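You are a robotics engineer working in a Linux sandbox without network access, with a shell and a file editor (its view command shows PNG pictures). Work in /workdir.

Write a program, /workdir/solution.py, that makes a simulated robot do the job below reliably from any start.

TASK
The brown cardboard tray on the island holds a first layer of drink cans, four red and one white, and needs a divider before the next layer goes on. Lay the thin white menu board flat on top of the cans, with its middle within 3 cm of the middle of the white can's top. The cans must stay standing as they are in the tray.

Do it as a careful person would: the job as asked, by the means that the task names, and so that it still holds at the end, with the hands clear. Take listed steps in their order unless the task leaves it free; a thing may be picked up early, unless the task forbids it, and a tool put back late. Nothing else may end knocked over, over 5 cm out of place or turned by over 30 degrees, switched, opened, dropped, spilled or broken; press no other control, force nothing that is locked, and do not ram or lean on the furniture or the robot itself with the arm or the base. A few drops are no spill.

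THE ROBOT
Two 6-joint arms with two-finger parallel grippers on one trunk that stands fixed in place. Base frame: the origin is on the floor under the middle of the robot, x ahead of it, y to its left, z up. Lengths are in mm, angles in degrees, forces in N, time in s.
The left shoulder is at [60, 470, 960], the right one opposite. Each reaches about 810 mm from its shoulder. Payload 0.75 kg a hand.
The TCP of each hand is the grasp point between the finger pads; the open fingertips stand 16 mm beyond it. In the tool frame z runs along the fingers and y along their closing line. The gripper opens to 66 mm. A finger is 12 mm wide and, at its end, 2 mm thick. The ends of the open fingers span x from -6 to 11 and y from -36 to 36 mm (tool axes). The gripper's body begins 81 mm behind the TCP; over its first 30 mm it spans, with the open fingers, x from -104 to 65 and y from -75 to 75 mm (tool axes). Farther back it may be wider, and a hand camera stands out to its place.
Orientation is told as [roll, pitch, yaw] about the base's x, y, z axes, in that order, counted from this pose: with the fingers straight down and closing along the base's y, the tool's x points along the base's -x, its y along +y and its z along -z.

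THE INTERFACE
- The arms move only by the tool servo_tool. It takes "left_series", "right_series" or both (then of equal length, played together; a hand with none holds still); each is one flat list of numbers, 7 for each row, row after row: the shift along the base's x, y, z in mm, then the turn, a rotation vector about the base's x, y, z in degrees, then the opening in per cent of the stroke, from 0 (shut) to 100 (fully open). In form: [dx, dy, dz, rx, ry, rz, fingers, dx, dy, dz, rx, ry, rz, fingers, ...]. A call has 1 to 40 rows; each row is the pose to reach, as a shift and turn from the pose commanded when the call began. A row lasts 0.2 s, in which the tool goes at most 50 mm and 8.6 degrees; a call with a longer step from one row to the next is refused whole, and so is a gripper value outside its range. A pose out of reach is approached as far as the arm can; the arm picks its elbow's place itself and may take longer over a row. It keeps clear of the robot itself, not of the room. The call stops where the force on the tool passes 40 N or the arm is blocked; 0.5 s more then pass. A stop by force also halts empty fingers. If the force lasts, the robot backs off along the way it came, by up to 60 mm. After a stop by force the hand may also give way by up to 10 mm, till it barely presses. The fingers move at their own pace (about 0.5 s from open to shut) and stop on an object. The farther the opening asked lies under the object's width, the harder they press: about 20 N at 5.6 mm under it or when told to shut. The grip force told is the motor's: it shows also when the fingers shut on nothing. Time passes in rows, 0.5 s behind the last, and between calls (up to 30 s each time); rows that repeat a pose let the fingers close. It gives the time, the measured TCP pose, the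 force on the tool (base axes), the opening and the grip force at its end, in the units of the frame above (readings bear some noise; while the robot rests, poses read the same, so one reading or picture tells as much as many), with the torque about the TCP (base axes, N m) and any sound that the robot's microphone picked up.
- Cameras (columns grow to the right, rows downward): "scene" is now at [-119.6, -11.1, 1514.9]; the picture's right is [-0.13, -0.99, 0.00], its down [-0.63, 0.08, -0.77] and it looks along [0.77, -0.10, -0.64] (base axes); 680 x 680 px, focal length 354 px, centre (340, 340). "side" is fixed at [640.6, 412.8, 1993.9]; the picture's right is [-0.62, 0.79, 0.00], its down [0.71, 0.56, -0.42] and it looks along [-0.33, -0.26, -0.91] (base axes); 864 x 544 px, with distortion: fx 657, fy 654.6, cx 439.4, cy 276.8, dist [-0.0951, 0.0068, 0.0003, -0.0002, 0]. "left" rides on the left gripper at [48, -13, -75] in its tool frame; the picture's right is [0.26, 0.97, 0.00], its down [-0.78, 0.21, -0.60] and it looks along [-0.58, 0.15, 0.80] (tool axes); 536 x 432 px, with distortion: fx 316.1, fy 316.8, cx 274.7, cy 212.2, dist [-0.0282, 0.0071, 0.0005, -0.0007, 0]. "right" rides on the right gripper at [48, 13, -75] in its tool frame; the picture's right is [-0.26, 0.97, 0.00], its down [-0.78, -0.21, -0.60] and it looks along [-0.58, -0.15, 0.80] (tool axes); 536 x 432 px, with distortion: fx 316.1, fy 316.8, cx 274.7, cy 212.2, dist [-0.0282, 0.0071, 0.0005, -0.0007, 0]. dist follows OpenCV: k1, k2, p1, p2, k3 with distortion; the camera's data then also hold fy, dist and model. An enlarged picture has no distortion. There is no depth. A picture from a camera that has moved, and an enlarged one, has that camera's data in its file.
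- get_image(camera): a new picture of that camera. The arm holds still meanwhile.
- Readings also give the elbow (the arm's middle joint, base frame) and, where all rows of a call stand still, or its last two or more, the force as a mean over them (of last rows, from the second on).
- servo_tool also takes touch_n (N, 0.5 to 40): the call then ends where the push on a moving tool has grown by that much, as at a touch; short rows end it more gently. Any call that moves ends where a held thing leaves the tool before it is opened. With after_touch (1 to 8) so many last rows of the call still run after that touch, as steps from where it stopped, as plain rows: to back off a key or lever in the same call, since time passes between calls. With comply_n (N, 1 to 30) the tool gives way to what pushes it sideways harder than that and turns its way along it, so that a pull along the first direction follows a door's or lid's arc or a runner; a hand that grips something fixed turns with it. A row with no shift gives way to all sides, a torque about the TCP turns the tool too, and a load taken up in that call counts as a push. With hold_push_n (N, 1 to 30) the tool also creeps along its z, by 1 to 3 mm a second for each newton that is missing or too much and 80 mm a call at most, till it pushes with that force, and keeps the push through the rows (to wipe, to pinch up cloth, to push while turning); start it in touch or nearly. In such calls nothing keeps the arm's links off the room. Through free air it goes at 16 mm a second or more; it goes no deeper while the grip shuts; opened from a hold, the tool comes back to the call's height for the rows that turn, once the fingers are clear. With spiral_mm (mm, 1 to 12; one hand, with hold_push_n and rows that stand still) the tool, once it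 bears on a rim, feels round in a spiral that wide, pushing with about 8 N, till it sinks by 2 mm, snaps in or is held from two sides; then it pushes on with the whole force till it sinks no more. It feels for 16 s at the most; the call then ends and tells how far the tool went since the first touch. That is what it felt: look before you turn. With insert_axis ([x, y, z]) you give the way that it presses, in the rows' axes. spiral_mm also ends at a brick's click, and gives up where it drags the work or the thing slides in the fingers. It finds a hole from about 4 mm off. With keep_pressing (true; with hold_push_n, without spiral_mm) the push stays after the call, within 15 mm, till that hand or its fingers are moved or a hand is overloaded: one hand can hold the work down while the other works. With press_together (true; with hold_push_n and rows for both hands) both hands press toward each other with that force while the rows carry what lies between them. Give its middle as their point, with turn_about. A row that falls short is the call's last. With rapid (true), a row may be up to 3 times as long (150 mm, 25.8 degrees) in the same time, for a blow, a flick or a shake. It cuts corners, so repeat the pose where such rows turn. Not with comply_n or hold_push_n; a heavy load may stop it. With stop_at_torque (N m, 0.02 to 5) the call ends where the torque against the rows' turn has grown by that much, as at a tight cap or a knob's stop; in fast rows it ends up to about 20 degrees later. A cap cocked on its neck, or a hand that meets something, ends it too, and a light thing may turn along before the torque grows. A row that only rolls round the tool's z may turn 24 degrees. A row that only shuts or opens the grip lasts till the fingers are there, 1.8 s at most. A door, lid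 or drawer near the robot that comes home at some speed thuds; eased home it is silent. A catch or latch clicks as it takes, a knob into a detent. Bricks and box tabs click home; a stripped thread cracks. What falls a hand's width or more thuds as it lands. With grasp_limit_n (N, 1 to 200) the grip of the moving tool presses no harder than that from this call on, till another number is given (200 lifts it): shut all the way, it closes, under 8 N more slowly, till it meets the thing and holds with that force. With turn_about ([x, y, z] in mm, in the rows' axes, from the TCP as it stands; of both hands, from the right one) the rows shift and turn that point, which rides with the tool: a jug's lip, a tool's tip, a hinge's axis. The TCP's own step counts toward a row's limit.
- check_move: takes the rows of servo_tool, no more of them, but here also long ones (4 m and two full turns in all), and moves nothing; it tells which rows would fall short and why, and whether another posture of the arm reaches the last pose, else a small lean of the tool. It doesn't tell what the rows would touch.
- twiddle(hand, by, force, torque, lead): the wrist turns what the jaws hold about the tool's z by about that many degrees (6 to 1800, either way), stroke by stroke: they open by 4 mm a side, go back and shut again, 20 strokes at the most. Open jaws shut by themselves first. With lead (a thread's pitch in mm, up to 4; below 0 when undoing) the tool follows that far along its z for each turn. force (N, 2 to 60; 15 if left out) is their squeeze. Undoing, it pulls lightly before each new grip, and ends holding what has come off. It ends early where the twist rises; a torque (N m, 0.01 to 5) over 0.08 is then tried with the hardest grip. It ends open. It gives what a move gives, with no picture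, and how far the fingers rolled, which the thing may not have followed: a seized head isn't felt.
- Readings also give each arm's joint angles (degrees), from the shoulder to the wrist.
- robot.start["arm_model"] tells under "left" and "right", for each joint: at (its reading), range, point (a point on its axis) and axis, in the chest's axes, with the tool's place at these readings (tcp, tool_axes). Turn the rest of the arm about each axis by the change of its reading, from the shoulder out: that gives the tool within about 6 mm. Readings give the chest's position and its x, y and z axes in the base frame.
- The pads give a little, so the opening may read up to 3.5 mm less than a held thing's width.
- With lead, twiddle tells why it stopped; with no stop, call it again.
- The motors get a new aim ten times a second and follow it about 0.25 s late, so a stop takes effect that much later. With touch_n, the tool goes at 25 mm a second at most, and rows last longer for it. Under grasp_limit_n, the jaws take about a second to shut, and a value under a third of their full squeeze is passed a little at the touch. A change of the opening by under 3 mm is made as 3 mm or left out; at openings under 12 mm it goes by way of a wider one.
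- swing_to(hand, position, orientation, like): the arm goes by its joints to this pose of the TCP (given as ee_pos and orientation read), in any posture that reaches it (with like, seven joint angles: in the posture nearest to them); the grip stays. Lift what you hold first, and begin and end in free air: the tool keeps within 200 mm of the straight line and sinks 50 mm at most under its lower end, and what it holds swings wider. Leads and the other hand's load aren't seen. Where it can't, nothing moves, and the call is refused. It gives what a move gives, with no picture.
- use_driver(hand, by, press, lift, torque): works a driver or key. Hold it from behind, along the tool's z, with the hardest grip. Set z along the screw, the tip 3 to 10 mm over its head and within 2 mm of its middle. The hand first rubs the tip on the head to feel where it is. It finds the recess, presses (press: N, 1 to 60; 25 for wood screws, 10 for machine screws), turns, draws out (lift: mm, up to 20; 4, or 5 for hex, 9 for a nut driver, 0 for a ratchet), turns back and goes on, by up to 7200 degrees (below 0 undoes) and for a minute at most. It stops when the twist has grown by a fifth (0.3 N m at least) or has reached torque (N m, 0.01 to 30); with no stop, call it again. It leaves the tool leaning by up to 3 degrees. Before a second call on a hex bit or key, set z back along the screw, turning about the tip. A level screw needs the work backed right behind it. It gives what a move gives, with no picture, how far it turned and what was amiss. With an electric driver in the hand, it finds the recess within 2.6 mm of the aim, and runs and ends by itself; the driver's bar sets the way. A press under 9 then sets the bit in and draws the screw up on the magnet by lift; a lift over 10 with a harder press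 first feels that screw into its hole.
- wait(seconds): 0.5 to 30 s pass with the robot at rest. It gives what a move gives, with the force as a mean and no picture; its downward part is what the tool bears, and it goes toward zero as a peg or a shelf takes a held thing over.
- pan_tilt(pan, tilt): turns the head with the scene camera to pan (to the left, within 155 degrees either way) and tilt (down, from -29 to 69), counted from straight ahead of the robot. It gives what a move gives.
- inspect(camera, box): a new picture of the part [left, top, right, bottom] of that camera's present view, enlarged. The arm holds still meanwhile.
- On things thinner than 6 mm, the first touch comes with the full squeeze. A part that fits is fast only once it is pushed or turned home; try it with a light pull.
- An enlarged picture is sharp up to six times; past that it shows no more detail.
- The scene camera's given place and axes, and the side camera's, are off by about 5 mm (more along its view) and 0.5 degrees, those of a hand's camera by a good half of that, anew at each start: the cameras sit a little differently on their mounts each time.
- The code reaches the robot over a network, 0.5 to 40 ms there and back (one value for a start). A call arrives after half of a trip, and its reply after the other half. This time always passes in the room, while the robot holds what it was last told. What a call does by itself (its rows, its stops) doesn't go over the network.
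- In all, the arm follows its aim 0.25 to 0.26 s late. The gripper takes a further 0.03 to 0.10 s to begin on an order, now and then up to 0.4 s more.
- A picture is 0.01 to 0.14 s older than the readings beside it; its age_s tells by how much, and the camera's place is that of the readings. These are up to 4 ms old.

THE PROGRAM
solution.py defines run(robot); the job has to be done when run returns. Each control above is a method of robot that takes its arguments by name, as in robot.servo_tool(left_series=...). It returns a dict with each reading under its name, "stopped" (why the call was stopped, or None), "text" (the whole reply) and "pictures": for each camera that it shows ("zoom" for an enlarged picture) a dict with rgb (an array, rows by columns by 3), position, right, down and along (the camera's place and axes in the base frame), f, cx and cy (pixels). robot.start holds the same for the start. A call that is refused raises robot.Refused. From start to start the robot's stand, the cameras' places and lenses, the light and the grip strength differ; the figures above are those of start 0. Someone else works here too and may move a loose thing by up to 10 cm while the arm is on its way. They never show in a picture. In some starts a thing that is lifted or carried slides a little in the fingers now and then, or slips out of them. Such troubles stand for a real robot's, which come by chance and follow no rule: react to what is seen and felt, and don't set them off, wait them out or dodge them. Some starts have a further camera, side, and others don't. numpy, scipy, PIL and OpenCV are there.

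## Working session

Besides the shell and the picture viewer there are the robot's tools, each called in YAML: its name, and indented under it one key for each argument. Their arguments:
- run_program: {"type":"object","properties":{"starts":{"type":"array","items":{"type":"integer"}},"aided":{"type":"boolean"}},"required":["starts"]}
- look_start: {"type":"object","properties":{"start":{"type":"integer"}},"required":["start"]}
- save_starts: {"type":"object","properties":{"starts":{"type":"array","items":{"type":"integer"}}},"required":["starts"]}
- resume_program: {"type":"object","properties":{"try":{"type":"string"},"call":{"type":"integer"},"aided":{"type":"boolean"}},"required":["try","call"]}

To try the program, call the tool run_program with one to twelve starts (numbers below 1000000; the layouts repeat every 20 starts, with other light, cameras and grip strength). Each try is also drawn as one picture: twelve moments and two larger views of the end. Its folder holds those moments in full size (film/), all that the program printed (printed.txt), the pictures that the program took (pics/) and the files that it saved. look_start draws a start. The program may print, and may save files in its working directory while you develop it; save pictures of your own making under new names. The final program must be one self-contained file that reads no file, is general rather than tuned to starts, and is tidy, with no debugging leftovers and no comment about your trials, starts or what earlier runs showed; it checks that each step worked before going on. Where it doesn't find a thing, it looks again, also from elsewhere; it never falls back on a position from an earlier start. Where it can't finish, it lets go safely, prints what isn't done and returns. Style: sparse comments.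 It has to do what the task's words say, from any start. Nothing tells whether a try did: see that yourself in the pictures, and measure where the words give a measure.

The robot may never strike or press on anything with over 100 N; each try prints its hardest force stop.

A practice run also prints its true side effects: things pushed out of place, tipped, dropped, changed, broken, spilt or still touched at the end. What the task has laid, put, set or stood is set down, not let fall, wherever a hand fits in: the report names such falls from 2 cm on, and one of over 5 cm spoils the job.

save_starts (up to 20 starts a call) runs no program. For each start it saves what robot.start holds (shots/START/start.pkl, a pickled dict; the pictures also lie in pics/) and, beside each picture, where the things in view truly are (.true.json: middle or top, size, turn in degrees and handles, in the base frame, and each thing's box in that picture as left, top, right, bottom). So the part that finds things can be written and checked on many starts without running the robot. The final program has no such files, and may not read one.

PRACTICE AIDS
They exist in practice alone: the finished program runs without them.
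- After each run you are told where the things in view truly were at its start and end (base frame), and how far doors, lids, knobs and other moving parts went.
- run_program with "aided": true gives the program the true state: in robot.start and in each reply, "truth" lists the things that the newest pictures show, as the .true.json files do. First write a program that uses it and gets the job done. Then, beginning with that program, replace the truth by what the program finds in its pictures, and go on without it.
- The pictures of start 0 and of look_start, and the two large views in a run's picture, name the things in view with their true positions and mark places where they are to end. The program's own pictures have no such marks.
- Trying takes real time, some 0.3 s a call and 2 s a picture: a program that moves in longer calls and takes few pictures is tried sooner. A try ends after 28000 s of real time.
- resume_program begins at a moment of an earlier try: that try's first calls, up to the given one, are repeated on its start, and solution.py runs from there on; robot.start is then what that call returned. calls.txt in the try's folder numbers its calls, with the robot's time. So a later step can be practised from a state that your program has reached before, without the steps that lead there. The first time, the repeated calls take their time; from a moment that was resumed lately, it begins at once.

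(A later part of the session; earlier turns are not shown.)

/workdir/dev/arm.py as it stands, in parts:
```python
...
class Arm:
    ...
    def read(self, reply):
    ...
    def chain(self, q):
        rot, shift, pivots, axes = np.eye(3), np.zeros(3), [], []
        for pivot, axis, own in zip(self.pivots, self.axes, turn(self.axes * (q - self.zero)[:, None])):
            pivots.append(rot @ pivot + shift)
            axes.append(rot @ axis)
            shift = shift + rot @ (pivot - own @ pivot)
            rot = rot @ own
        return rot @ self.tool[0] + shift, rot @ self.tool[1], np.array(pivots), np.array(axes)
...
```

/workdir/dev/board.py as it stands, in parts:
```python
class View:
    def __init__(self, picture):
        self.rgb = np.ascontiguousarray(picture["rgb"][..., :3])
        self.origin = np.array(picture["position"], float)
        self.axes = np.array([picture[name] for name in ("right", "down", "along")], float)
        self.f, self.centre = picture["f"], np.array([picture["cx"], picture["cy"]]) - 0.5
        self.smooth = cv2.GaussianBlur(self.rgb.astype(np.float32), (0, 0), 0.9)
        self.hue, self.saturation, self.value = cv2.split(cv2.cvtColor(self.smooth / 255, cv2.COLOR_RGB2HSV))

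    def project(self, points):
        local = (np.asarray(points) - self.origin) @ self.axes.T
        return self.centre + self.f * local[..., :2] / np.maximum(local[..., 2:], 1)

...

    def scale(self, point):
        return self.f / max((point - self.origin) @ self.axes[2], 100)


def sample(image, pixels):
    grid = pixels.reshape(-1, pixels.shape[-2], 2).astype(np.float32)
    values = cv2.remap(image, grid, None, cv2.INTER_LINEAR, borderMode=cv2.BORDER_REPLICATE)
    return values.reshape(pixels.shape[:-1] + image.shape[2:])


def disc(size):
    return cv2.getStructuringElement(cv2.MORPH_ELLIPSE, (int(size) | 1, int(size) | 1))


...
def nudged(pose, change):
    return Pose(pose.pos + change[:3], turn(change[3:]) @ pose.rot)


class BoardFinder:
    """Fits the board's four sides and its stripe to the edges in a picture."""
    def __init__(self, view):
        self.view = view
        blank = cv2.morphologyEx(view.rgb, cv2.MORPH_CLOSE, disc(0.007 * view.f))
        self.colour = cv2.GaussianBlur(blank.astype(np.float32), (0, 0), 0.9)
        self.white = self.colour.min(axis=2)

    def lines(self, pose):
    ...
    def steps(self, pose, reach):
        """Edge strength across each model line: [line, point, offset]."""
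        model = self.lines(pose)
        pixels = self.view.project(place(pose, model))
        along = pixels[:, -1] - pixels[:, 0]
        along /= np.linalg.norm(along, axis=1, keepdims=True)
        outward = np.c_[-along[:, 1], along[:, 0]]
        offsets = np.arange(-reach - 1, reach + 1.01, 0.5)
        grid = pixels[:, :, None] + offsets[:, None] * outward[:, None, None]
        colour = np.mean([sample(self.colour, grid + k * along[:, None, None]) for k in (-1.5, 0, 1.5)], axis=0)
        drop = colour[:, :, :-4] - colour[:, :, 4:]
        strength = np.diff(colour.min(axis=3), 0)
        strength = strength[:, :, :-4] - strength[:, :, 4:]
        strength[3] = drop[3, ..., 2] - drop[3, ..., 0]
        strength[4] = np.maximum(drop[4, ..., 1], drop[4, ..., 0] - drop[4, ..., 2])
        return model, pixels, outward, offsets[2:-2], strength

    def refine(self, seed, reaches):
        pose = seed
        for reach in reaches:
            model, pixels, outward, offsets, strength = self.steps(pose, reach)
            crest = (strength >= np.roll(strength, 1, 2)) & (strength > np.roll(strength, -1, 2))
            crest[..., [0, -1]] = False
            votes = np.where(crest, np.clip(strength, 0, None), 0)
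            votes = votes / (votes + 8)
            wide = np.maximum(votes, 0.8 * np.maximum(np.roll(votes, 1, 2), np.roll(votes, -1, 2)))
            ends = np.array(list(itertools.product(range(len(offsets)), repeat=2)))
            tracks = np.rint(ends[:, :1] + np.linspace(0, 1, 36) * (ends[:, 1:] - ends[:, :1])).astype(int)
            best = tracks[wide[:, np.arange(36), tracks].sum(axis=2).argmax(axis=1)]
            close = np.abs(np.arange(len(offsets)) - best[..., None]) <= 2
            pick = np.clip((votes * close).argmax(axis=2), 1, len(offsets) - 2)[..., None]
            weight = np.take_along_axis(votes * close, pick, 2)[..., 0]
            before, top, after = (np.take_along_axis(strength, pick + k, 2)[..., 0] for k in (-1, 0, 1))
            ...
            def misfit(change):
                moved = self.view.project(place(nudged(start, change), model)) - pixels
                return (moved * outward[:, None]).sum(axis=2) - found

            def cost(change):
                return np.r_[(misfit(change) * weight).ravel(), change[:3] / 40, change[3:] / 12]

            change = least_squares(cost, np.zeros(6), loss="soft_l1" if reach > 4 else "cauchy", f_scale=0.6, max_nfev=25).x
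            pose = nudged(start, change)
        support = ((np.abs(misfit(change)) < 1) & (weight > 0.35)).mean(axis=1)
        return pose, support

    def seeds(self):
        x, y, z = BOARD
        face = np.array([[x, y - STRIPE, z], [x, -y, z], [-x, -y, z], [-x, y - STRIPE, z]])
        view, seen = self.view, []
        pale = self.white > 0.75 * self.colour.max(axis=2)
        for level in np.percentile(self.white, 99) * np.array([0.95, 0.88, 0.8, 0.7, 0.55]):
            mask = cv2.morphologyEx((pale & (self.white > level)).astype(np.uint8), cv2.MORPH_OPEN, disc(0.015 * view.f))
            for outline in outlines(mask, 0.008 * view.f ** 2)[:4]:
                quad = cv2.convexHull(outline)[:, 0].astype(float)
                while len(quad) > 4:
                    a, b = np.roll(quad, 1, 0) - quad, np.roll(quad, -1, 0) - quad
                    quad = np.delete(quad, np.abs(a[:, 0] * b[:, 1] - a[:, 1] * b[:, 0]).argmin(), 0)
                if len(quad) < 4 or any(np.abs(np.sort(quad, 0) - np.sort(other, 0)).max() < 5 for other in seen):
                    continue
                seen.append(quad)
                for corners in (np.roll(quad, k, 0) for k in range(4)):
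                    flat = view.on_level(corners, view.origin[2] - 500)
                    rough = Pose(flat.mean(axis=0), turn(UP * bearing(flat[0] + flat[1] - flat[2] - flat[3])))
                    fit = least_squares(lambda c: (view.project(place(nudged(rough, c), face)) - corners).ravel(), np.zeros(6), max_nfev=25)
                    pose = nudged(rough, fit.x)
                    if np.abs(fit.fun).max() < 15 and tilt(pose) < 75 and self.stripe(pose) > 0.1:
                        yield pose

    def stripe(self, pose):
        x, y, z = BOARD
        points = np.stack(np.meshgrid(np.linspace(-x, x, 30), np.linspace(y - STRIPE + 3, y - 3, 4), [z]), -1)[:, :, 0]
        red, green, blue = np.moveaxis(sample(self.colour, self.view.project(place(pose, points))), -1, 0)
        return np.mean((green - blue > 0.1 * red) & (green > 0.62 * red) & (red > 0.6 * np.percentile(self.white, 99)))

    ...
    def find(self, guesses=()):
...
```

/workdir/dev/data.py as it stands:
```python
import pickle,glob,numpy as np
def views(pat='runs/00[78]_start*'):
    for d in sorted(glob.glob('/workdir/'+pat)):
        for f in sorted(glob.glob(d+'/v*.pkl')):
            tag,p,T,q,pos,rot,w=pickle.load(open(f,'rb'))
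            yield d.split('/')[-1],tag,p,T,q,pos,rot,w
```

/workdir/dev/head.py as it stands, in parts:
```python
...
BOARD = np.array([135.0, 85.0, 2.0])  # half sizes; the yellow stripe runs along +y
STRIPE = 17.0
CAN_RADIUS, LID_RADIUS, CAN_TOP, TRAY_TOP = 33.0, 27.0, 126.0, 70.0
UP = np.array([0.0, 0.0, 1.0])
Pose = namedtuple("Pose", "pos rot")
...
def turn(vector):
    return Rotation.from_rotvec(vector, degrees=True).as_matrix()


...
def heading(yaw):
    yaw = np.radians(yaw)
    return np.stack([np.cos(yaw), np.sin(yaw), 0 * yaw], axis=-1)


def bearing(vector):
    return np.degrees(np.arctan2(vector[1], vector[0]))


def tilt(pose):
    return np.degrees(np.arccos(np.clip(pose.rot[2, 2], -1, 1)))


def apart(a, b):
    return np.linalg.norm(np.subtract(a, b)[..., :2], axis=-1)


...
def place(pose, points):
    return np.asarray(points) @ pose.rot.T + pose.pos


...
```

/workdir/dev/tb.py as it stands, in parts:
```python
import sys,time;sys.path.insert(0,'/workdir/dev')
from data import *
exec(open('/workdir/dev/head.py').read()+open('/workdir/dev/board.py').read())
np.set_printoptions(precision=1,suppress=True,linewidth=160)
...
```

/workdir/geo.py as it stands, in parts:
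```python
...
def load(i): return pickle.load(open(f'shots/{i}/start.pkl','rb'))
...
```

View /workdir/pics/a.png

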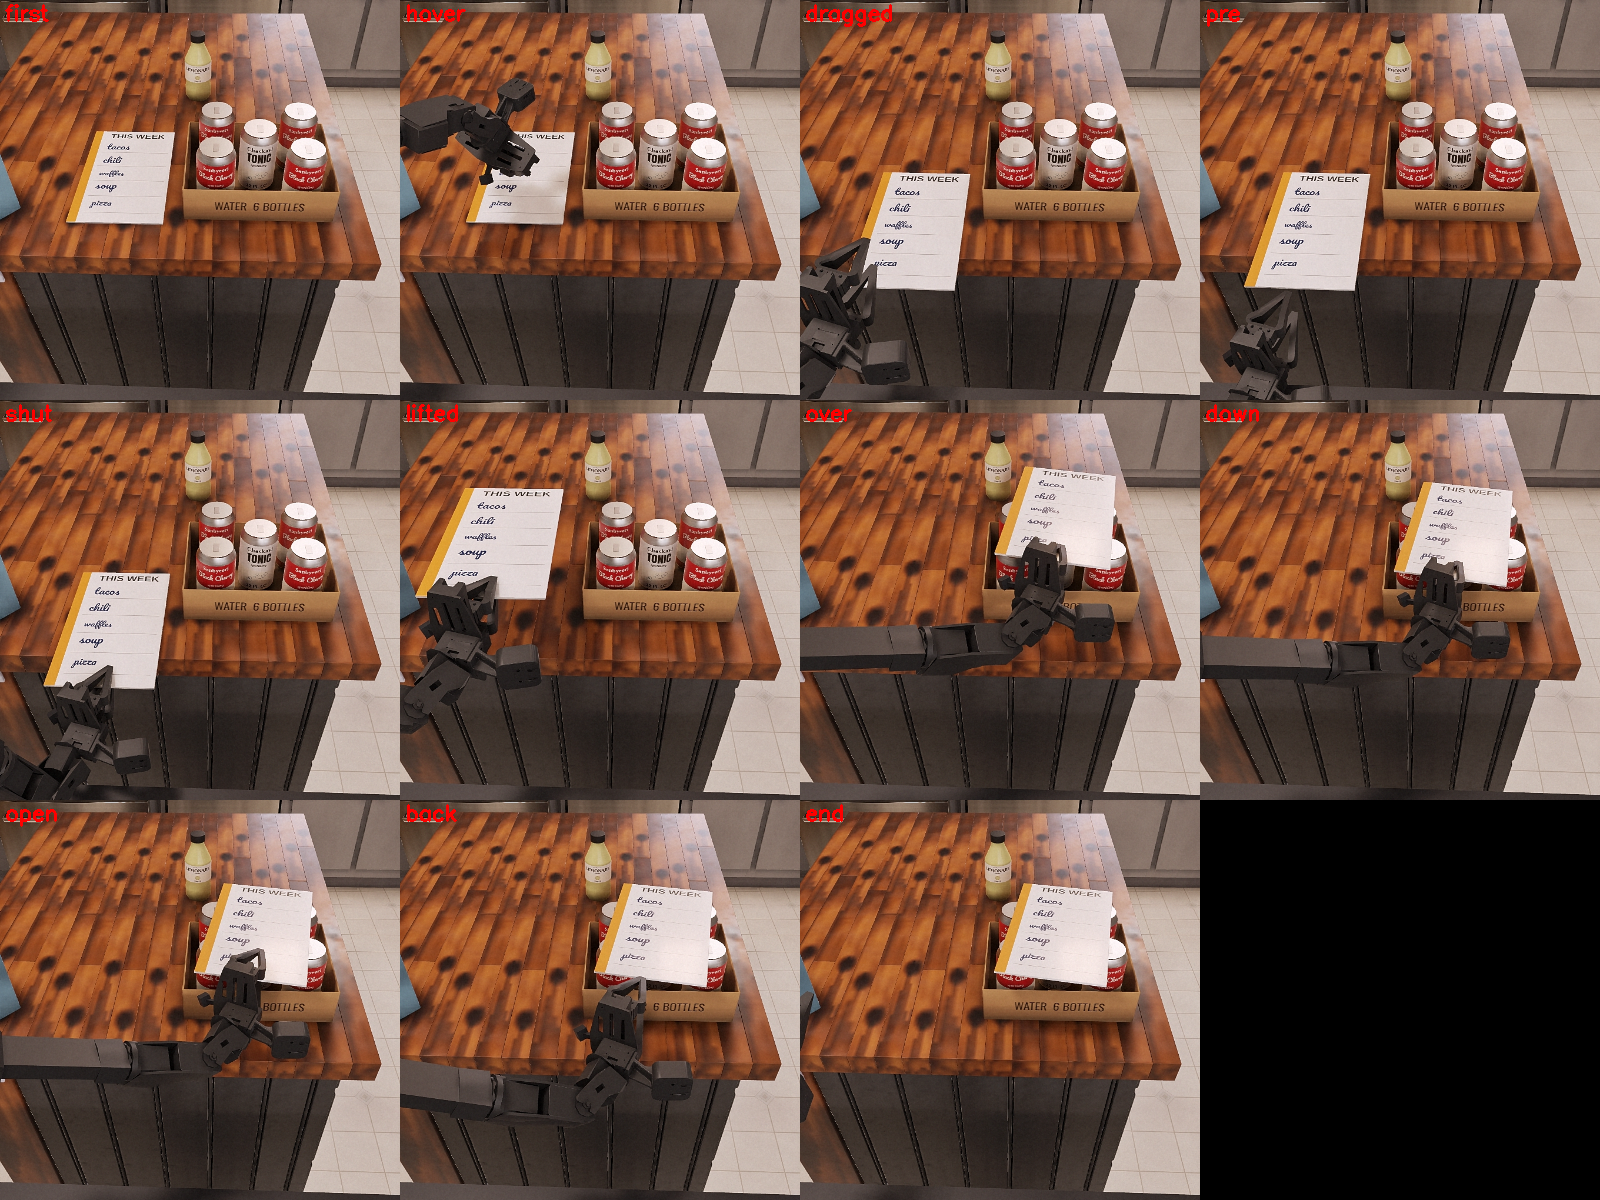

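```bash
cd /workdir && cat > dev/t1.py <<'E'
import sys;sys.path.insert(0,'/workdir/dev')
from data import *
exec(open('/workdir/dev/head.py').read()+open('/workdir/dev/board.py').read())
ims=[]
for r,tag,p,T,q,pos,rot,w in views():
    if tag!='first': continue
    v=View(p);b=BoardFinder(v).find();z=b.pos[2]-2+126
    c=b.pos+[-20,-250,0]
    g=np.stack(np.meshgrid(np.arange(190,-210,-1.),np.arange(170,-170,-1.),[z],indexing='ij'),-1)[:,:,0]+[c[0],c[1],0]
    im=sample(v.rgb,v.project(g));cv2.putText(im,r,(5,15),0,0.5,(0,255,0));ims.append(im)
while len(ims)%4: ims.append(ims[0]*0)
cv2.imwrite('pics/a.png',np.vstack([np.hstack(ims[i:i+4]) for i in range(0,len(ims),4)])[...,::-1])
E
python3 dev/t1.py; ls runs/008_start1/pics | head; cat runs/008_start1/calls.txt | head -8 | cut -c1-200
```

```text
000_left.json
000_left.png
000_right.json
000_right.png
000_scene.json
000_scene.png
000_side.json
000_side.png
004_zoom.json
004_zoom.png
1 1.0 s servo_tool
2 3.3 s servo_tool
3 4.5 s pan_tilt
4 4.5 s inspect
5 7.2 s servo_tool
6 10.1 s servo_tool
7 10.1 s inspect
8 11.3 s servo_tool
```

View /workdir/pics/a.png

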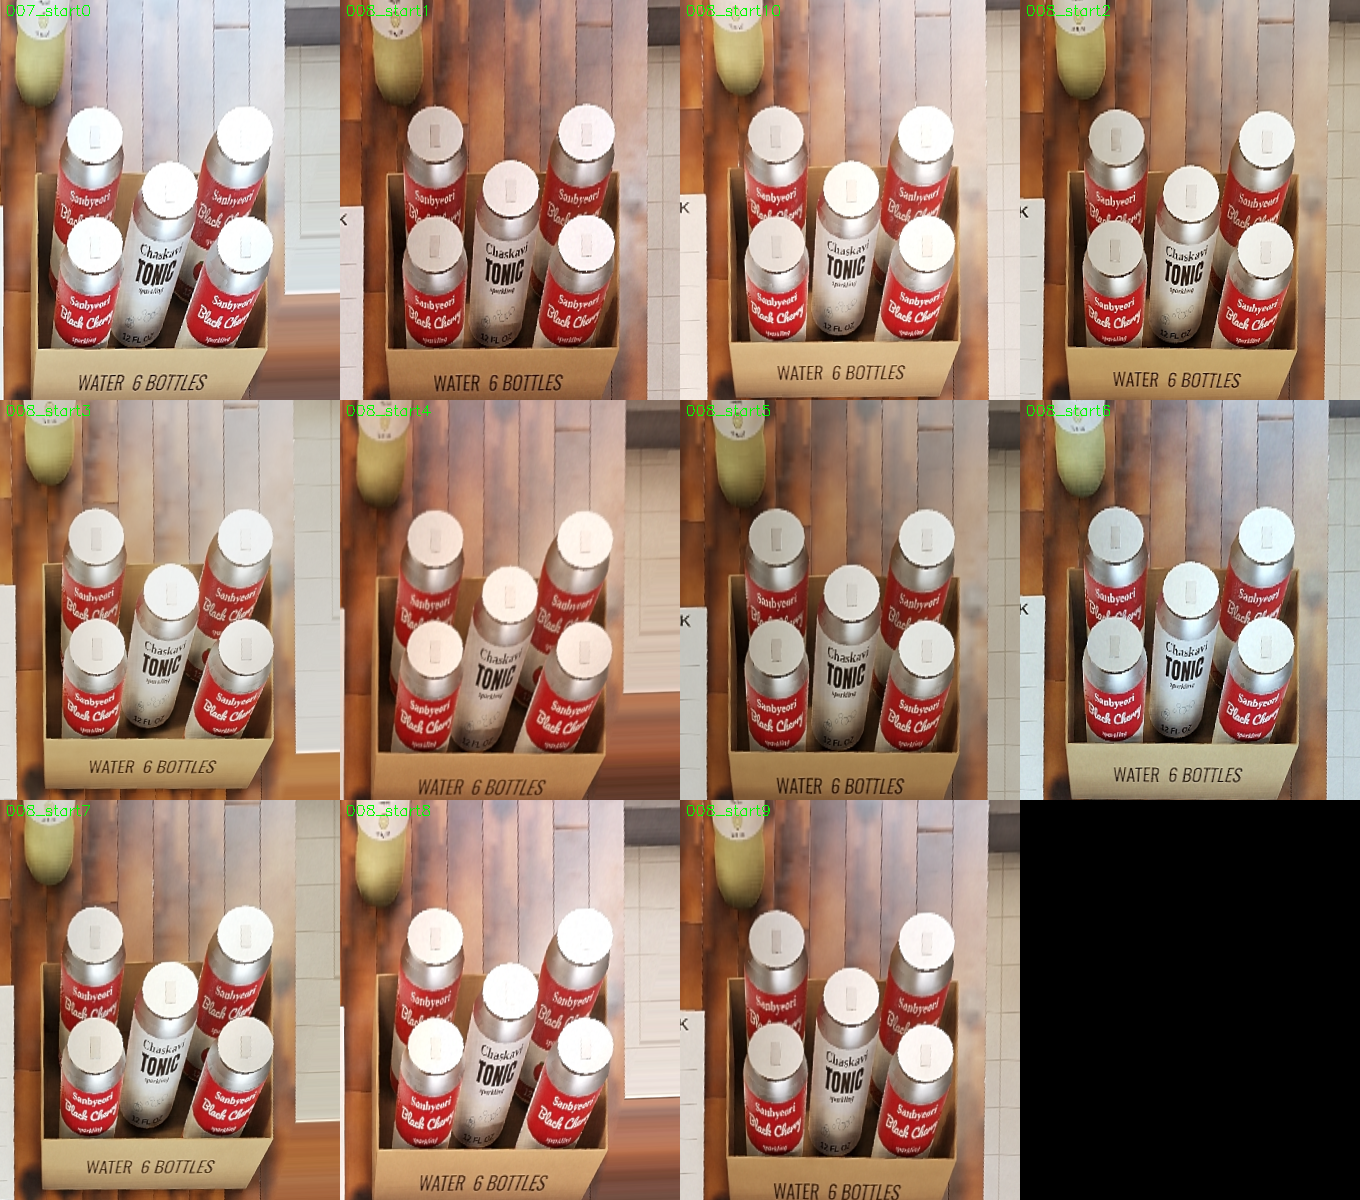

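```bash
cd /workdir && cat > dev/scene.py <<'E'
def plan_view(view, image, xs, ys, z):
    """Resamples a picture on a level grid: [x, y]."""
    points = np.stack(np.meshgrid(xs, ys, [z], indexing="ij"), -1)[:, :, 0]
    pixels = view.project(points)
    inside = ((pixels > 1) & (pixels < np.array(image.shape[1::-1]) - 2)).all(axis=2)
    return sample(image, pixels), inside, points


def redness(colour):
    red, green, blue = np.moveaxis(colour, -1, 0)
    return (red > 1.6 * green) & (green - blue < 0.14 * (red - blue)) & (red > 50)


def find_lids(view, table):
    """Round pale tops at a can's height, each with the share of red on the label below it."""
    cell, around = 1.5, heading(np.arange(0, 360, 10.0))
    white, _, points = plan_view(view, view.smooth.min(axis=2), np.arange(200, 1000, cell), np.arange(-600, 600, cell), table + CAN_TOP)
    rim = 0
    for way in around[:, :2] / cell:
        inner, outer = (np.roll(white, -np.rint(way * (LID_RADIUS + k)).astype(int), (0, 1)) for k in (-3, 2))
        rim = rim + (inner - outer) / (np.abs(inner - outer) + 10) / len(around)
    rim = cv2.GaussianBlur(rim, (0, 0), 0.8)
    peaks = (rim > 0.3) & (rim == cv2.dilate(rim, disc(2 * LID_RADIUS / cell)))
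    lids = []
    for strength, top in sorted(zip(rim[peaks], points[peaks]), key=lambda lid: -lid[0]):
        facing = heading(bearing(view.origin - top) + np.linspace(-35, 35, 15))
        label = top + CAN_RADIUS * facing - np.linspace(24, 50, 12)[:, None, None] * UP
        lids.append((top, redness(sample(view.smooth, view.project(label))).mean(), strength))
    return lids


def find_cans(view, table):
    """The tops of the five cans that stand together, the white one first."""
    lids = find_lids(view, table)
    for top, red, _ in lids:
        others = [lid[0] for lid in lids if lid[1] > 0.2 and 55 < apart(lid[0], top) < 170][:4]
        if red < 0.1 and len(others) == 4 and apart(np.mean(others, axis=0), top) < 60:
            return np.array([top] + others)
    return None


def find_edge(view, table, board):
    """A point on the near edge of the wooden top, and the level direction into the top."""
    xs, ys = np.arange(120, board[0] + 40, 2.0), board[1] + np.arange(-380, 260, 4.0)
    colour, inside, points = plan_view(view, view.smooth, xs, ys, table)
    warmth = (colour[..., 0] - colour[..., 2]) / (colour[..., 0] + 10)
    shade = np.log(colour + 10)
    contrast = np.abs(np.roll(shade, -1, 0) - np.roll(shade, 1, 0)).sum(axis=2)
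    rise = np.clip(np.roll(warmth, -3, 0) - np.roll(warmth, 3, 0), 0, 0.3) * inside * np.roll(inside, 3, 0)
    rise[:3] = rise[-3:] = 0
    columns = np.arange(len(ys))

    def along(image, slope):
        rows = np.arange(len(xs))[:, None] + np.rint(slope * (ys - board[1]) / 2).astype(int)
        return image[np.clip(rows, 0, len(xs) - 1), columns]

    slopes = np.linspace(-0.5, 0.5, 251)
    votes = np.array([along(rise, slope).mean(axis=1) for slope in slopes])
    best, underside = np.unravel_index(votes.argmax(), votes.shape)
    if votes.max() < 0.08:
        return None
    seen = along(rise, slopes[best])[underside] > 0.1
    near = slopes[max(best - 2, 0):best + 3]
    sharp = np.array([np.median(along(contrast, slope)[underside + 7:underside + 35, seen], axis=1) for slope in near])
    if not sharp.size:
        return None
    best, row = np.unravel_index(sharp.argmax(), sharp.shape)
    return np.array([xs[underside + 7 + row], board[1], table]), heading(-np.degrees(np.arctan(near[best]))), votes.max(), 2 * (7 + row)


E
cat > dev/t1.py <<'E'
import sys,time;sys.path.insert(0,'/workdir/dev')
from data import *
exec(open('/workdir/dev/head.py').read()+open('/workdir/dev/board.py').read()+open('/workdir/dev/scene.py').read())
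np.set_printoptions(precision=2,suppress=True,linewidth=160)
for r,tag,p,T,q,pos,rot,w in views():
    if tag!='first': continue
    v=View(p);b=BoardFinder(v).find();z=b.pos[2]-2
    t0=time.time();L=find_lids(v,z);t1=time.time();e=find_edge(v,z,b.pos);t2=time.time()
    c=find_cans(v,z)
    print(r,[(round(float(l[1]),2),round(float(l[2]),2)) for l in L][:8],None if c is None else c[0]-b.pos, e[0][0]-b.pos[0],e[1:], '%.2f %.2f'%(t1-t0,t2-t1))
E
python3 dev/t1.py
```

```text
007_start0 [(0.61, 0.88), (0.69, 0.85), (0.0, 0.85), (0.41, 0.84), (0.57, 0.76), (0.0, 0.61), (0.0, 0.59), (0.11, 0.58)] [ -18.41 -249.08  124.  ] -209.9077172248226 (array([1., 0., 0.]), np.float32(0.26455608), np.int64(32)) 0.10 0.05
008_start1 [(0.0, 0.89), (0.76, 0.88), (0.54, 0.86), (0.54, 0.85), (0.83, 0.84), (0.0, 0.65), (0.0, 0.56), (0.0, 0.51)] [ -17.96 -250.32  124.  ] -212.45840747443413 (array([1.  , 0.01, 0.  ]), np.float32(0.24828747), np.int64(34)) 0.08 0.05
008_start10 [(0.0, 0.88), (0.66, 0.87), (0.43, 0.86), (0.67, 0.83), (0.48, 0.83), (0.0, 0.61), (0.0, 0.6), (0.0, 0.55)] [ -17.95 -250.33  124.  ] -211.94688217145517 (array([1.  , 0.02, 0.  ]), np.float32(0.23624997), np.int64(30)) 0.09 0.04
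008_start2 [(0.0, 0.88), (0.73, 0.88), (0.5, 0.86), (0.52, 0.86), (0.71, 0.83), (0.0, 0.61), (0.0, 0.59), (0.0, 0.54)] [ -22.34 -250.71  124.  ] -211.84468733641233 (array([ 1.  , -0.02, -0.  ]), np.float32(0.24571595), np.int64(26)) 0.08 0.05
008_start3 [(0.0, 0.88), (0.67, 0.86), (0.68, 0.85), (0.47, 0.85), (0.62, 0.82), (0.0, 0.64), (0.0, 0.59), (0.0, 0.5)] [ -20.74 -251.37  124.  ] -210.74343090927312 (array([ 1., -0., -0.]), np.float32(0.24736793), np.int64(24)) 0.09 0.04
008_start4 [(0.0, 0.87), (0.71, 0.87), (0.74, 0.86), (0.4, 0.85), (0.54, 0.84), (0.0, 0.61), (0.0, 0.57), (0.0, 0.47)] [ -24.18 -249.53  124.  ] -212.67777797673102 (array([ 1., -0., -0.]), np.float32(0.26183754), np.int64(32)) 0.08 0.05
008_start5 [(0.71, 0.89), (0.0, 0.88), (0.36, 0.86), (0.42, 0.84), (0.72, 0.84), (0.0, 0.63), (0.0, 0.54), (0.0, 0.49)] [ -22.43 -251.14  124.  ] -212.93420245841708 (array([ 1., -0., -0.]), np.float32(0.24562497), np.int64(30)) 0.08 0.05
008_start6 [(0.0, 0.86), (0.42, 0.84), (0.6, 0.84), (0.52, 0.81), (0.63, 0.8), (0.0, 0.62), (0.0, 0.58), (0.0, 0.58)] [ -19.08 -250.05  124.  ] -211.07652888589945 (array([ 1.  , -0.01, -0.  ]), np.float32(0.24562497), np.int64(26)) 0.08 0.04
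008_start7 [(0.0, 0.88), (0.48, 0.86), (0.64, 0.84), (0.62, 0.84), (0.63, 0.83), (0.0, 0.63), (0.0, 0.61), (0.0, 0.58)] [ -19.33 -249.37  124.  ] -210.82859209418677 (array([ 1., -0., -0.]), np.float32(0.25295416), np.int64(22)) 0.08 0.04
008_start8 [(0.63, 0.88), (0.72, 0.88), (0.45, 0.87), (0.0, 0.87), (0.62, 0.8), (0.0, 0.64), (0.0, 0.6), (0.0, 0.56)] [ -19.69 -249.62  124.  ] -211.18866190945243 (array([1., 0., 0.]), np.float32(0.264107), np.int64(32)) 0.08 0.05
008_start9 [(0.72, 0.88), (0.0, 0.88), (0.42, 0.86), (0.47, 0.85), (0.74, 0.84), (0.0, 0.68), (0.0, 0.58), (0.0, 0.52)] [ -25.75 -250.37  124.  ] -214.7462974142835 (array([ 1.  , -0.01, -0.  ]), np.float32(0.24844179), np.int64(32)) 0.08 0.05
```

```bash
cd /workdir && python3 - <<'E'
s=open('dev/board.py').read()
s=s.replace('''        self.hue, self.saturation, self.value = cv2.split(cv2.cvtColor(self.smooth / 255, cv2.COLOR_RGB2HSV))
''','')
s=s.replace('''
    def scale(self, point):
        return self.f / max((point - self.origin) @ self.axes[2], 100)
''','')
s=s.replace('''        self.white = self.colour.min(axis=2)
''','''        self.white, value = self.colour.min(axis=2), self.colour.max(axis=2)
        self.bright = np.percentile(self.white, 98)
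        self.pale = (self.white > 0.7 * value) & (self.white > 0.5 * self.bright)
        dark = (self.white > 0.65 * value) & (value < 0.55 * self.bright)
        self.hidden = cv2.dilate(cv2.morphologyEx(dark.astype(np.float32), cv2.MORPH_OPEN, disc(3)), disc(3))
''')
s=s.replace('''        strength = np.diff(colour.min(axis=3), 0)
        strength = strength[:, :, :-4] - strength[:, :, 4:]
''','''        strength = colour[:, :, :-4].min(axis=3) - colour[:, :, 4:].min(axis=3)
''')
s=s.replace('''        return model, pixels, outward, offsets[2:-2], strength
''','''        behind = sample(self.hidden, grid[:, :, 2:-2] - 4 * outward[:, None, None]) > 0.5
        return model, pixels, outward, offsets[2:-2], np.where(behind, 0, strength), behind[:, :, 2 * reach]
''')
s=s.replace("model, pixels, outward, offsets, strength = self.steps","model, pixels, outward, offsets, strength, hidden = self.steps")
s=s.replace('''        support = ((np.abs(misfit(change)) < 1) & (weight > 0.35)).mean(axis=1)
        return pose, support
''','''        return pose, ((np.abs(misfit(change)) < 1) & (weight > 0.35)).mean(axis=1), 1 - hidden.mean(axis=1)
''')
s=s.replace('''        pale = self.white > 0.75 * self.colour.max(axis=2)
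        for level in np.percentile(self.white, 99) * np.array([0.95, 0.88, 0.8, 0.7, 0.55]):
            mask = cv2.morphologyEx((pale & (self.white > level))''','''        for level in self.bright * np.array([0.97, 0.9, 0.82, 0.72, 0.57]):
            mask = cv2.morphologyEx((self.pale & (self.white > level))''')
i=s.index('    def stripe(self, pose):')
s=s[:i]+'''    def patch(self, pose, low, high):
        """The colours on a lengthwise band of the board where the arm doesn't hide it."""
        x, _, z = BOARD
        points = np.stack(np.meshgrid(np.linspace(4 - x, x - 4, 30), np.linspace(low + 3, high - 3, 12), [z]), -1)[:, :, 0]
        pixels = self.view.project(place(pose, points))
        return sample(self.colour, pixels)[sample(self.hidden, pixels) < 0.5]

    def stripe(self, pose):
        red, green, blue = self.patch(pose, BOARD[1] - STRIPE, BOARD[1]).T
        return np.sum((green - blue > 0.1 * red) & (green > 0.62 * red) & (red > 0.5 * self.bright)) / max(len(red), 100)

    def face(self, pose):
        colour = self.patch(pose, -BOARD[1], BOARD[1] - STRIPE)
        return np.sum(colour.min(axis=1) > 0.7 * colour.max(axis=1)) / max(len(colour), 180)

    def judge(self, seed):
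        pose, support, seen = self.refine(seed, (16, 8, 4, 2))
        share = support.sum() / max(seen.sum(), 3)
        self.log.append((pose, support, seen, share, self.stripe(pose), self.face(pose)))
        sound = support[:3].min() >= 0.15 and share >= 0.6 and self.stripe(pose) > 0.6 and self.face(pose) > 0.92
        return share if sound else 0, pose

    def find(self, guess=None):
        best, found, near = 0, None, []
        self.log = []
        if guess is not None:
            near = [nudged(guess, np.r_[x, y, 0, 0, 0, 0]) for x, y in [(0, 0), (25, 0), (-25, 0), (0, 22), (0, -22)]]
        for seed in itertools.chain(near[:1], self.seeds(), near[1:]):
            score, pose = self.judge(seed)
            if score > best:
                best, found = score, pose
            if best > 0.85:
                break
        return found


'''
open('dev/board.py','w').write(s)
E
cat > dev/tb.py <<'E'
import sys,time;sys.path.insert(0,'/workdir/dev')
from data import *
exec(open('/workdir/dev/head.py').read()+open('/workdir/dev/board.py').read())
np.set_printoptions(precision=1,suppress=True,linewidth=160)
ref={};E={};noise=float(sys.argv[1]);rng=np.random.default_rng(1);N={}
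for r,tag,p,T,q,pos,rot,w in views(*sys.argv[2:]):
    t=[t for t in T if 'menu' in t['name']][0]
    g=None
    if tag!='first' and noise>=0:
        g=Pose(t['centre']+ref[r]+rng.normal(size=3)*[noise,noise,3],turn(rng.normal(size=3)*2+UP*(t['yaw']+90)))
    v=View(p);t0=time.time();F=BoardFinder(v);b=F.find(g)
    if b is None:
        N[tag]=N.get(tag,0)+1
        if 0<=noise<10: print(r,tag,'NONE',[(l[1]*10,l[2]*10,np.array(l[3:])*10) for l in F.log][:1])
        continue
    e=b.pos-t['centre']
    if tag=='first': ref[r]=e
    d=e-ref[r];ey=bearing(b.rot[:,0])-t['yaw']-90;et=tilt(b)-t['tilt']
    l=[l for l in F.log if l[0] is b][0]
    E.setdefault(tag,[]).append(np.r_[d,ey,et,time.time()-t0,np.array(l[3:])*10])
    if np.abs(d).max()>6 or abs(et)>1.6: print(r,tag,d,'%.1f %.1f'%(ey,et),l[1]*10,l[2]*10,np.array(l[3:])*10)
for k,v in E.items(): print(k,len(v),np.mean(v,0)[:6],np.std(v,0)[:5],np.min(v,0)[6:])
print(N)
E
python3 dev/tb.py 5 & python3 dev/tb.py 45 > /tmp/b.txt; wait; cat /tmp/b.txt
```

```text
007_start0 over NONE [(array([9.7, 4.7, 8.6, 9.4, 9.7]), array([10. ,  5.8, 10. , 10. , 10. ]), array([ 9.2,  5.5, 10. ]))]
first 11 [ 0.   0.   0.  -0.   0.4  0.1] [0.  0.  0.  0.3 0.2] [10. 10. 10.]
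hover 11 [ 0.2  0.  -0.3 -0.1  0.4  0.1] [0.3 0.1 0.3 0.4 0.2] [9.9 9.4 9.8]
dragged 11 [-0.8  0.1 -0.3  0.   0.3  0.1] [0.6 0.8 0.9 0.5 0.2] [ 9.6  9.4 10. ]
pre 11 [-0.7  0.1 -0.2  0.   0.4  0.1] [0.5 0.8 0.9 0.5 0.2] [ 9.8 10.  10. ]
shut 11 [-0.9  0.2 -0.1  0.1  0.2  0.1] [0.6 0.9 1.  0.4 0.4] [ 9.6 10.  10. ]
lifted 11 [-1.5  0.   0.  -0.1  0.2  0.1] [1.3 1.2 1.  0.5 0.5] [ 9.3 10.  10. ]
down 11 [-1.9 -0.2  0.9 -0.   0.2  0.1] [2.3 0.7 1.7 0.4 0.5] [8.5 8.9 9.9]
open 11 [-1.8 -0.3  0.7 -0.   0.4  0.1] [2.3 0.7 1.6 0.5 0.2] [8.5 9.5 9.7]
back 11 [-1.9 -0.3  0.8 -0.   0.3  0.2] [2.3 0.7 1.6 0.5 0.2] [ 8.3  9.5 10. ]
end 11 [-2.  -0.3  0.7 -0.   0.3  0.1] [2.3 0.7 1.7 0.5 0.2] [ 8.5  9.5 10. ]
over 10 [-1.2 -0.5 -0.4 -0.1  0.   0.1] [2.1 0.8 2.  0.3 0.4] [ 8.7 10.   9.8]
{'over': 1}
007_start0 lifted [18.9  1.2 -4.4] 1.7 2.7 [10.   4.4  2.2  9.2 10. ] [10.   5.8 10.   9.2 10. ] [ 8. 10. 10.]
first 11 [ 0.   0.   0.  -0.   0.4  0.1] [0.  0.  0.  0.3 0.2] [10. 10. 10.]
hover 8 [ 0.2  0.  -0.3 -0.1  0.3  0.4] [0.3 0.1 0.3 0.4 0.2] [9.9 9.4 9.8]
dragged 5 [-0.8  0.4 -0.7 -0.1  0.4  0.4] [0.5 0.6 0.9 0.3 0.3] [ 9.6  9.4 10. ]
pre 11 [-0.7  0.1 -0.2  0.   0.4  0.1] [0.5 0.8 0.9 0.5 0.2] [ 9.8 10.  10. ]
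shut 11 [-0.9  0.2 -0.1  0.1  0.2  0.1] [0.6 0.9 0.9 0.4 0.4] [ 9.6 10.  10. ]
lifted 11 [ 0.3  0.1 -0.3  0.   0.5  0.3] [6.  1.2 1.6 0.7 0.8] [ 8. 10. 10.]
down 11 [-1.9 -0.2  0.9 -0.   0.2  0.1] [2.3 0.7 1.7 0.4 0.5] [8.5 8.9 9.9]
open 11 [-1.8 -0.3  0.7 -0.   0.4  0.2] [2.2 0.7 1.6 0.5 0.2] [8.5 9.5 9.7]
back 11 [-1.9 -0.3  0.8 -0.   0.3  0.3] [2.3 0.7 1.6 0.5 0.2] [ 8.3  9.5 10. ]
end 11 [-2.  -0.3  0.7 -0.   0.3  0.2] [2.3 0.7 1.7 0.5 0.2] [ 8.5  9.5 10. ]
over 8 [-1.2 -0.3 -0.2 -0.1 -0.1  0.1] [2.  0.7 2.2 0.3 0.3] [ 8.7 10.   9.8]
{'over': 3, 'dragged': 6, 'hover': 3}
```

```bash
cd /workdir && python3 - <<'E'
import sys;sys.path.insert(0,'dev')
from data import *
import cv2
ims=[]
for r,tag,p,T,q,pos,rot,w in views('runs/007_start0'):
    if tag in('lifted','over'): ims.append(p['rgb'][:480])
cv2.imwrite('pics/a.png',np.hstack(ims)[...,::-1])
E
```

```text
(no output)
```

View /workdir/pics/a.png

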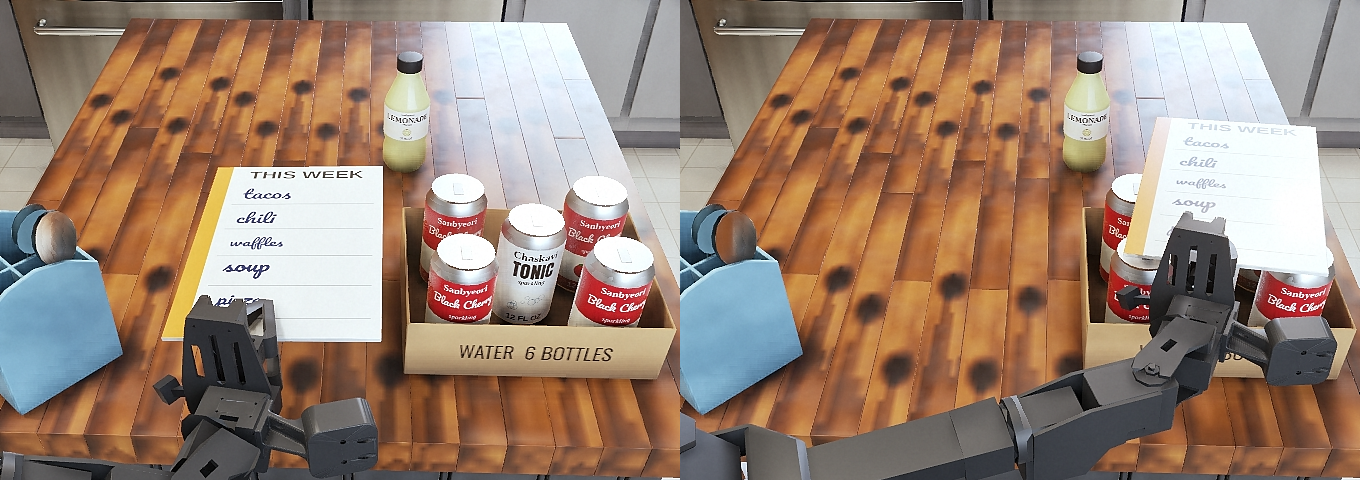

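```bash
cd /workdir && python3 - <<'E'
s=open('dev/board.py').read()
s=s.replace("(green - blue > 0.1 * red) & (green > 0.62 * red)","(green - blue > 0.3 * (red - blue)) & (red - blue > 0.08 * red) & (green > 0.62 * red)")
s=s.replace('''        pose, support, seen = self.refine(seed, (16, 8, 4, 2))
        share = support.sum() / max(seen.sum(), 3)
''','''        pose = seed
        for _ in range(2):
            pose, support, seen = self.refine(pose, (16, 8, 4, 2))
            share = support.sum() / max(seen.sum(), 3)
            if not 0.5 < share < 0.9:
                break
''')
s=s.replace("sound = support[:3].min() >= 0.15 and share >= 0.6 and self.stripe(pose) > 0.6","sound = (support >= 0.1 + 0.2 * seen)[:3].all() and share >= 0.6 and self.stripe(pose) > 0.5")
open('dev/board.py','w').write(s)
E
python3 dev/tb.py 5 | cut -c1-150 & python3 dev/tb.py 45 > /tmp/b.txt; wait; grep -v '^[a-z]* 11 ' /tmp/b.txt
cat > dev/t2.py <<'E'
import pickle,glob,numpy as np
np.set_printoptions(precision=2,suppress=True,linewidth=160)
for d in sorted(glob.glob('/workdir/runs/008_start[149]')):
    print(d)
    for q0,path,qc,qm,piv,pos,w,st in pickle.load(open(d+'/left.pkl','rb')):
        if qc is None: continue
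        sh=piv[1];rad=np.cross(np.array([0,0,1.]),piv[2]-piv[0])
        print('dq',qm-q0,'lag',qc-qm,'el %.0f wr %.0f'%(np.linalg.norm((piv[2]-piv[0])[:2]),np.linalg.norm((piv[4]-piv[0])[:2])))
    break
E
python3 dev/t2.py
```

```text
first 11 [ 0.   0.   0.  -0.   0.4  0.1] [0.  0.  0.  0.3 0.2] [10. 10. 10.]
hover 11 [ 0.2  0.  -0.3 -0.1  0.4  0.1] [0.3 0.1 0.3 0.4 0.2] [9.9 9.4 9.8]
dragged 11 [-0.8  0.1 -0.3  0.   0.3  0.1] [0.6 0.8 0.9 0.5 0.2] [ 9.6  9.4 10. ]
pre 11 [-0.7  0.1 -0.2  0.   0.4  0.1] [0.5 0.8 0.9 0.5 0.2] [ 9.8 10.  10. ]
shut 11 [-0.9  0.2 -0.1  0.1  0.2  0.1] [0.6 0.9 1.  0.4 0.4] [ 9.6 10.  10. ]
lifted 11 [-1.5  0.   0.  -0.1  0.2  0.1] [1.3 1.2 1.  0.5 0.5] [ 9.3 10.  10. ]
over 11 [-1.1 -0.5 -0.4 -0.2  0.   0.1] [2.4 0.7 1.9 0.3 0.5] [8.7 7.6 9.8]
down 11 [-1.9 -0.2  0.9 -0.   0.2  0.1] [2.3 0.7 1.7 0.4 0.5] [ 8.5 10.   9.9]
open 11 [-1.8 -0.3  0.7 -0.   0.4  0.2] [2.3 0.7 1.6 0.5 0.2] [ 8.5 10.   9.7]
back 11 [-1.9 -0.3  0.7 -0.   0.3  0.3] [2.3 0.7 1.6 0.5 0.2] [ 8.3 10.  10. ]
end 11 [-2.  -0.3  0.7 -0.   0.3  0.1] [2.3 0.7 1.7 0.5 0.2] [ 8.5 10.  10. ]
{}
008_start9 hover [ 62.7   7.9 -54.6] 178.8 5.6 [10.   7.2  3.6  0.  10. ] [10.   7.2  3.9 10.  10. ] [ 7.5  5.4 10. ]
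hover 9 [ 7.1  0.9 -6.3 19.8  0.9  0.5] [19.6  2.5 17.1 56.2  1.7] [7.5 5.4 9.8]
dragged 5 [-0.7  0.4 -0.7 -0.1  0.4  0.6] [0.5 0.6 0.9 0.3 0.3] [ 9.6  9.4 10. ]
lifted 10 [-1.6 -0.   0.1 -0.1  0.3  0.3] [1.3 1.2 1.1 0.5 0.5] [ 9.7 10.  10. ]
over 8 [-1.2 -0.3 -0.2 -0.1 -0.1  0.2] [2.  0.7 2.2 0.3 0.3] [ 8.7 10.   9.8]
{'lifted': 1, 'over': 3, 'dragged': 6, 'hover': 2}
/workdir/runs/008_start1
dq [48.26 -2.73 -7.85  0.99 10.98 48.48] lag [-0.45  0.22 -0.33  0.69  0.22 -0.04] el 29 wr 240
dq [ 37.13  -5.54  13.9   -3.5  -40.44   4.43] lag [-0.46  0.32  0.38  0.94 -0.57 -0.95] el 58 wr 227
dq [ -4.23  39.9   -6.46   2.95 -32.96  -4.4 ] lag [-0.69  0.68 -1.85  1.48  0.39 -1.48] el 148 wr 437
dq [-0.43  2.2   1.41  0.41 -3.6  -0.78] lag [-0.38  0.24 -0.16  0.69 -0.28 -0.86] el 158 wr 441
dq [ 0.04  0.25  1.14 -0.95 -1.9   0.76] lag [-0.2   0.17 -0.24  0.84 -0.04 -0.82] el 159 wr 440
dq [-0.13  0.02  0.17  0.42 -0.69 -0.26] lag [-0.3   0.58  0.11  1.53 -0.17 -1.49] el 159 wr 440
dq [-0.11 -0.01  0.28  0.51 -0.87 -0.76] lag [-0.27  1.25 -0.23  1.23  0.66 -1.12] el 159 wr 439
dq [ 12.65 -17.93  25.01 -11.27  -4.6   20.37] lag [-0.12 -1.07  0.24  0.82 -0.06 -0.85] el 71 wr 336
dq [ 0.31 -3.86 -7.16  1.87 12.   -2.26] lag [-0.29 -1.61 -0.53  1.03 -0.35 -1.  ] el 51 wr 338
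dq [ 10.2   -4.47 -10.39  -4.51  15.16   9.17] lag [-0.29 -1.93 -0.2   0.62 -0.42 -0.29] el 27 wr 327
dq [ 36.25  -1.04  46.54 -84.4   20.83  20.08] lag [-0.   -0.23 -0.11 -0.4   0.44  1.09] el 22 wr 223
dq [-0.46 27.79  0.17 -3.68  6.53 30.9 ] lag [-0.26  1.34 -0.94  0.34  0.31  1.02] el 161 wr 236
dq [-0.04  2.01 -0.28  0.86  0.13  0.55] lag [-0.19  0.92 -1.02  0.66 -0.26  0.23] el 170 wr 236
dq [-14.36   1.44  -4.54 -13.99  -4.72  -2.17] lag [-0.16  0.37 -0.79  0.4  -0.4  -0.27] el 177 wr 258
dq [-0.13 -0.91 -0.01 -0.07 -0.22 -0.72] lag [ 0.03 -1.4  -0.08  0.52 -0.04  0.23] el 173 wr 258
dq [ 0.04 -0.17  0.05  0.05 -0.04  0.18] lag [-0.01 -1.23 -0.13  0.47  0.01  0.04] el 172 wr 258
dq [-0.11 -6.21  1.05  0.61 -2.24 -5.25] lag [ 0.31 -1.39 -0.13  1.14 -0.07 -0.24] el 144 wr 255
dq [ -4.06 -24.69  -8.34   6.11 -14.47 -30.96] lag [-0.01 -1.05 -1.19  0.59  0.42 -0.06] el 18 wr 263
dq [ -5.05  39.66 -53.61  -1.   -17.26 -11.03] lag [-0.18 -0.2  -0.88  0.48  0.04 -0.52] el 209 wr 488
dq [-0.33 -0.76  0.38 -0.5  -0.63 -0.24] lag [ 0.01 -2.76 -0.49  0.86  0.28 -0.93] el 206 wr 486
dq [ 0.1   0.5   2.78 -2.81  1.92  4.66] lag [ 0.24 -0.02 -0.36  0.24  0.81 -0.19] el 207 wr 481
dq [ 0.19  1.63 -0.   -1.1   0.42  1.66] lag [ 0.21 -0.06 -1.    0.36  0.63 -0.33] el 214 wr 484
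dq [-0.01  0.02 -0.04  0.01 -0.01  0.18] lag [ 0.22 -0.08 -0.95  0.36  0.64 -0.51] el 214 wr 484
dq [ 2.6  -3.36  5.57  0.22  2.92  0.57] lag [ 0.27 -2.41  0.14  0.28  0.78  0.48] el 201 wr 466
dq [ 4.35 -5.11  8.86  1.09  5.25  3.48] lag [ 0.28 -2.4   0.04  0.46  0.58  0.07] el 179 wr 435
dq [ 14.   -65.37  46.12  15.21   8.22 -23.32] lag [ 0.57 -0.58  0.22  0.44  0.99  0.4 ] el 150 wr 143
```

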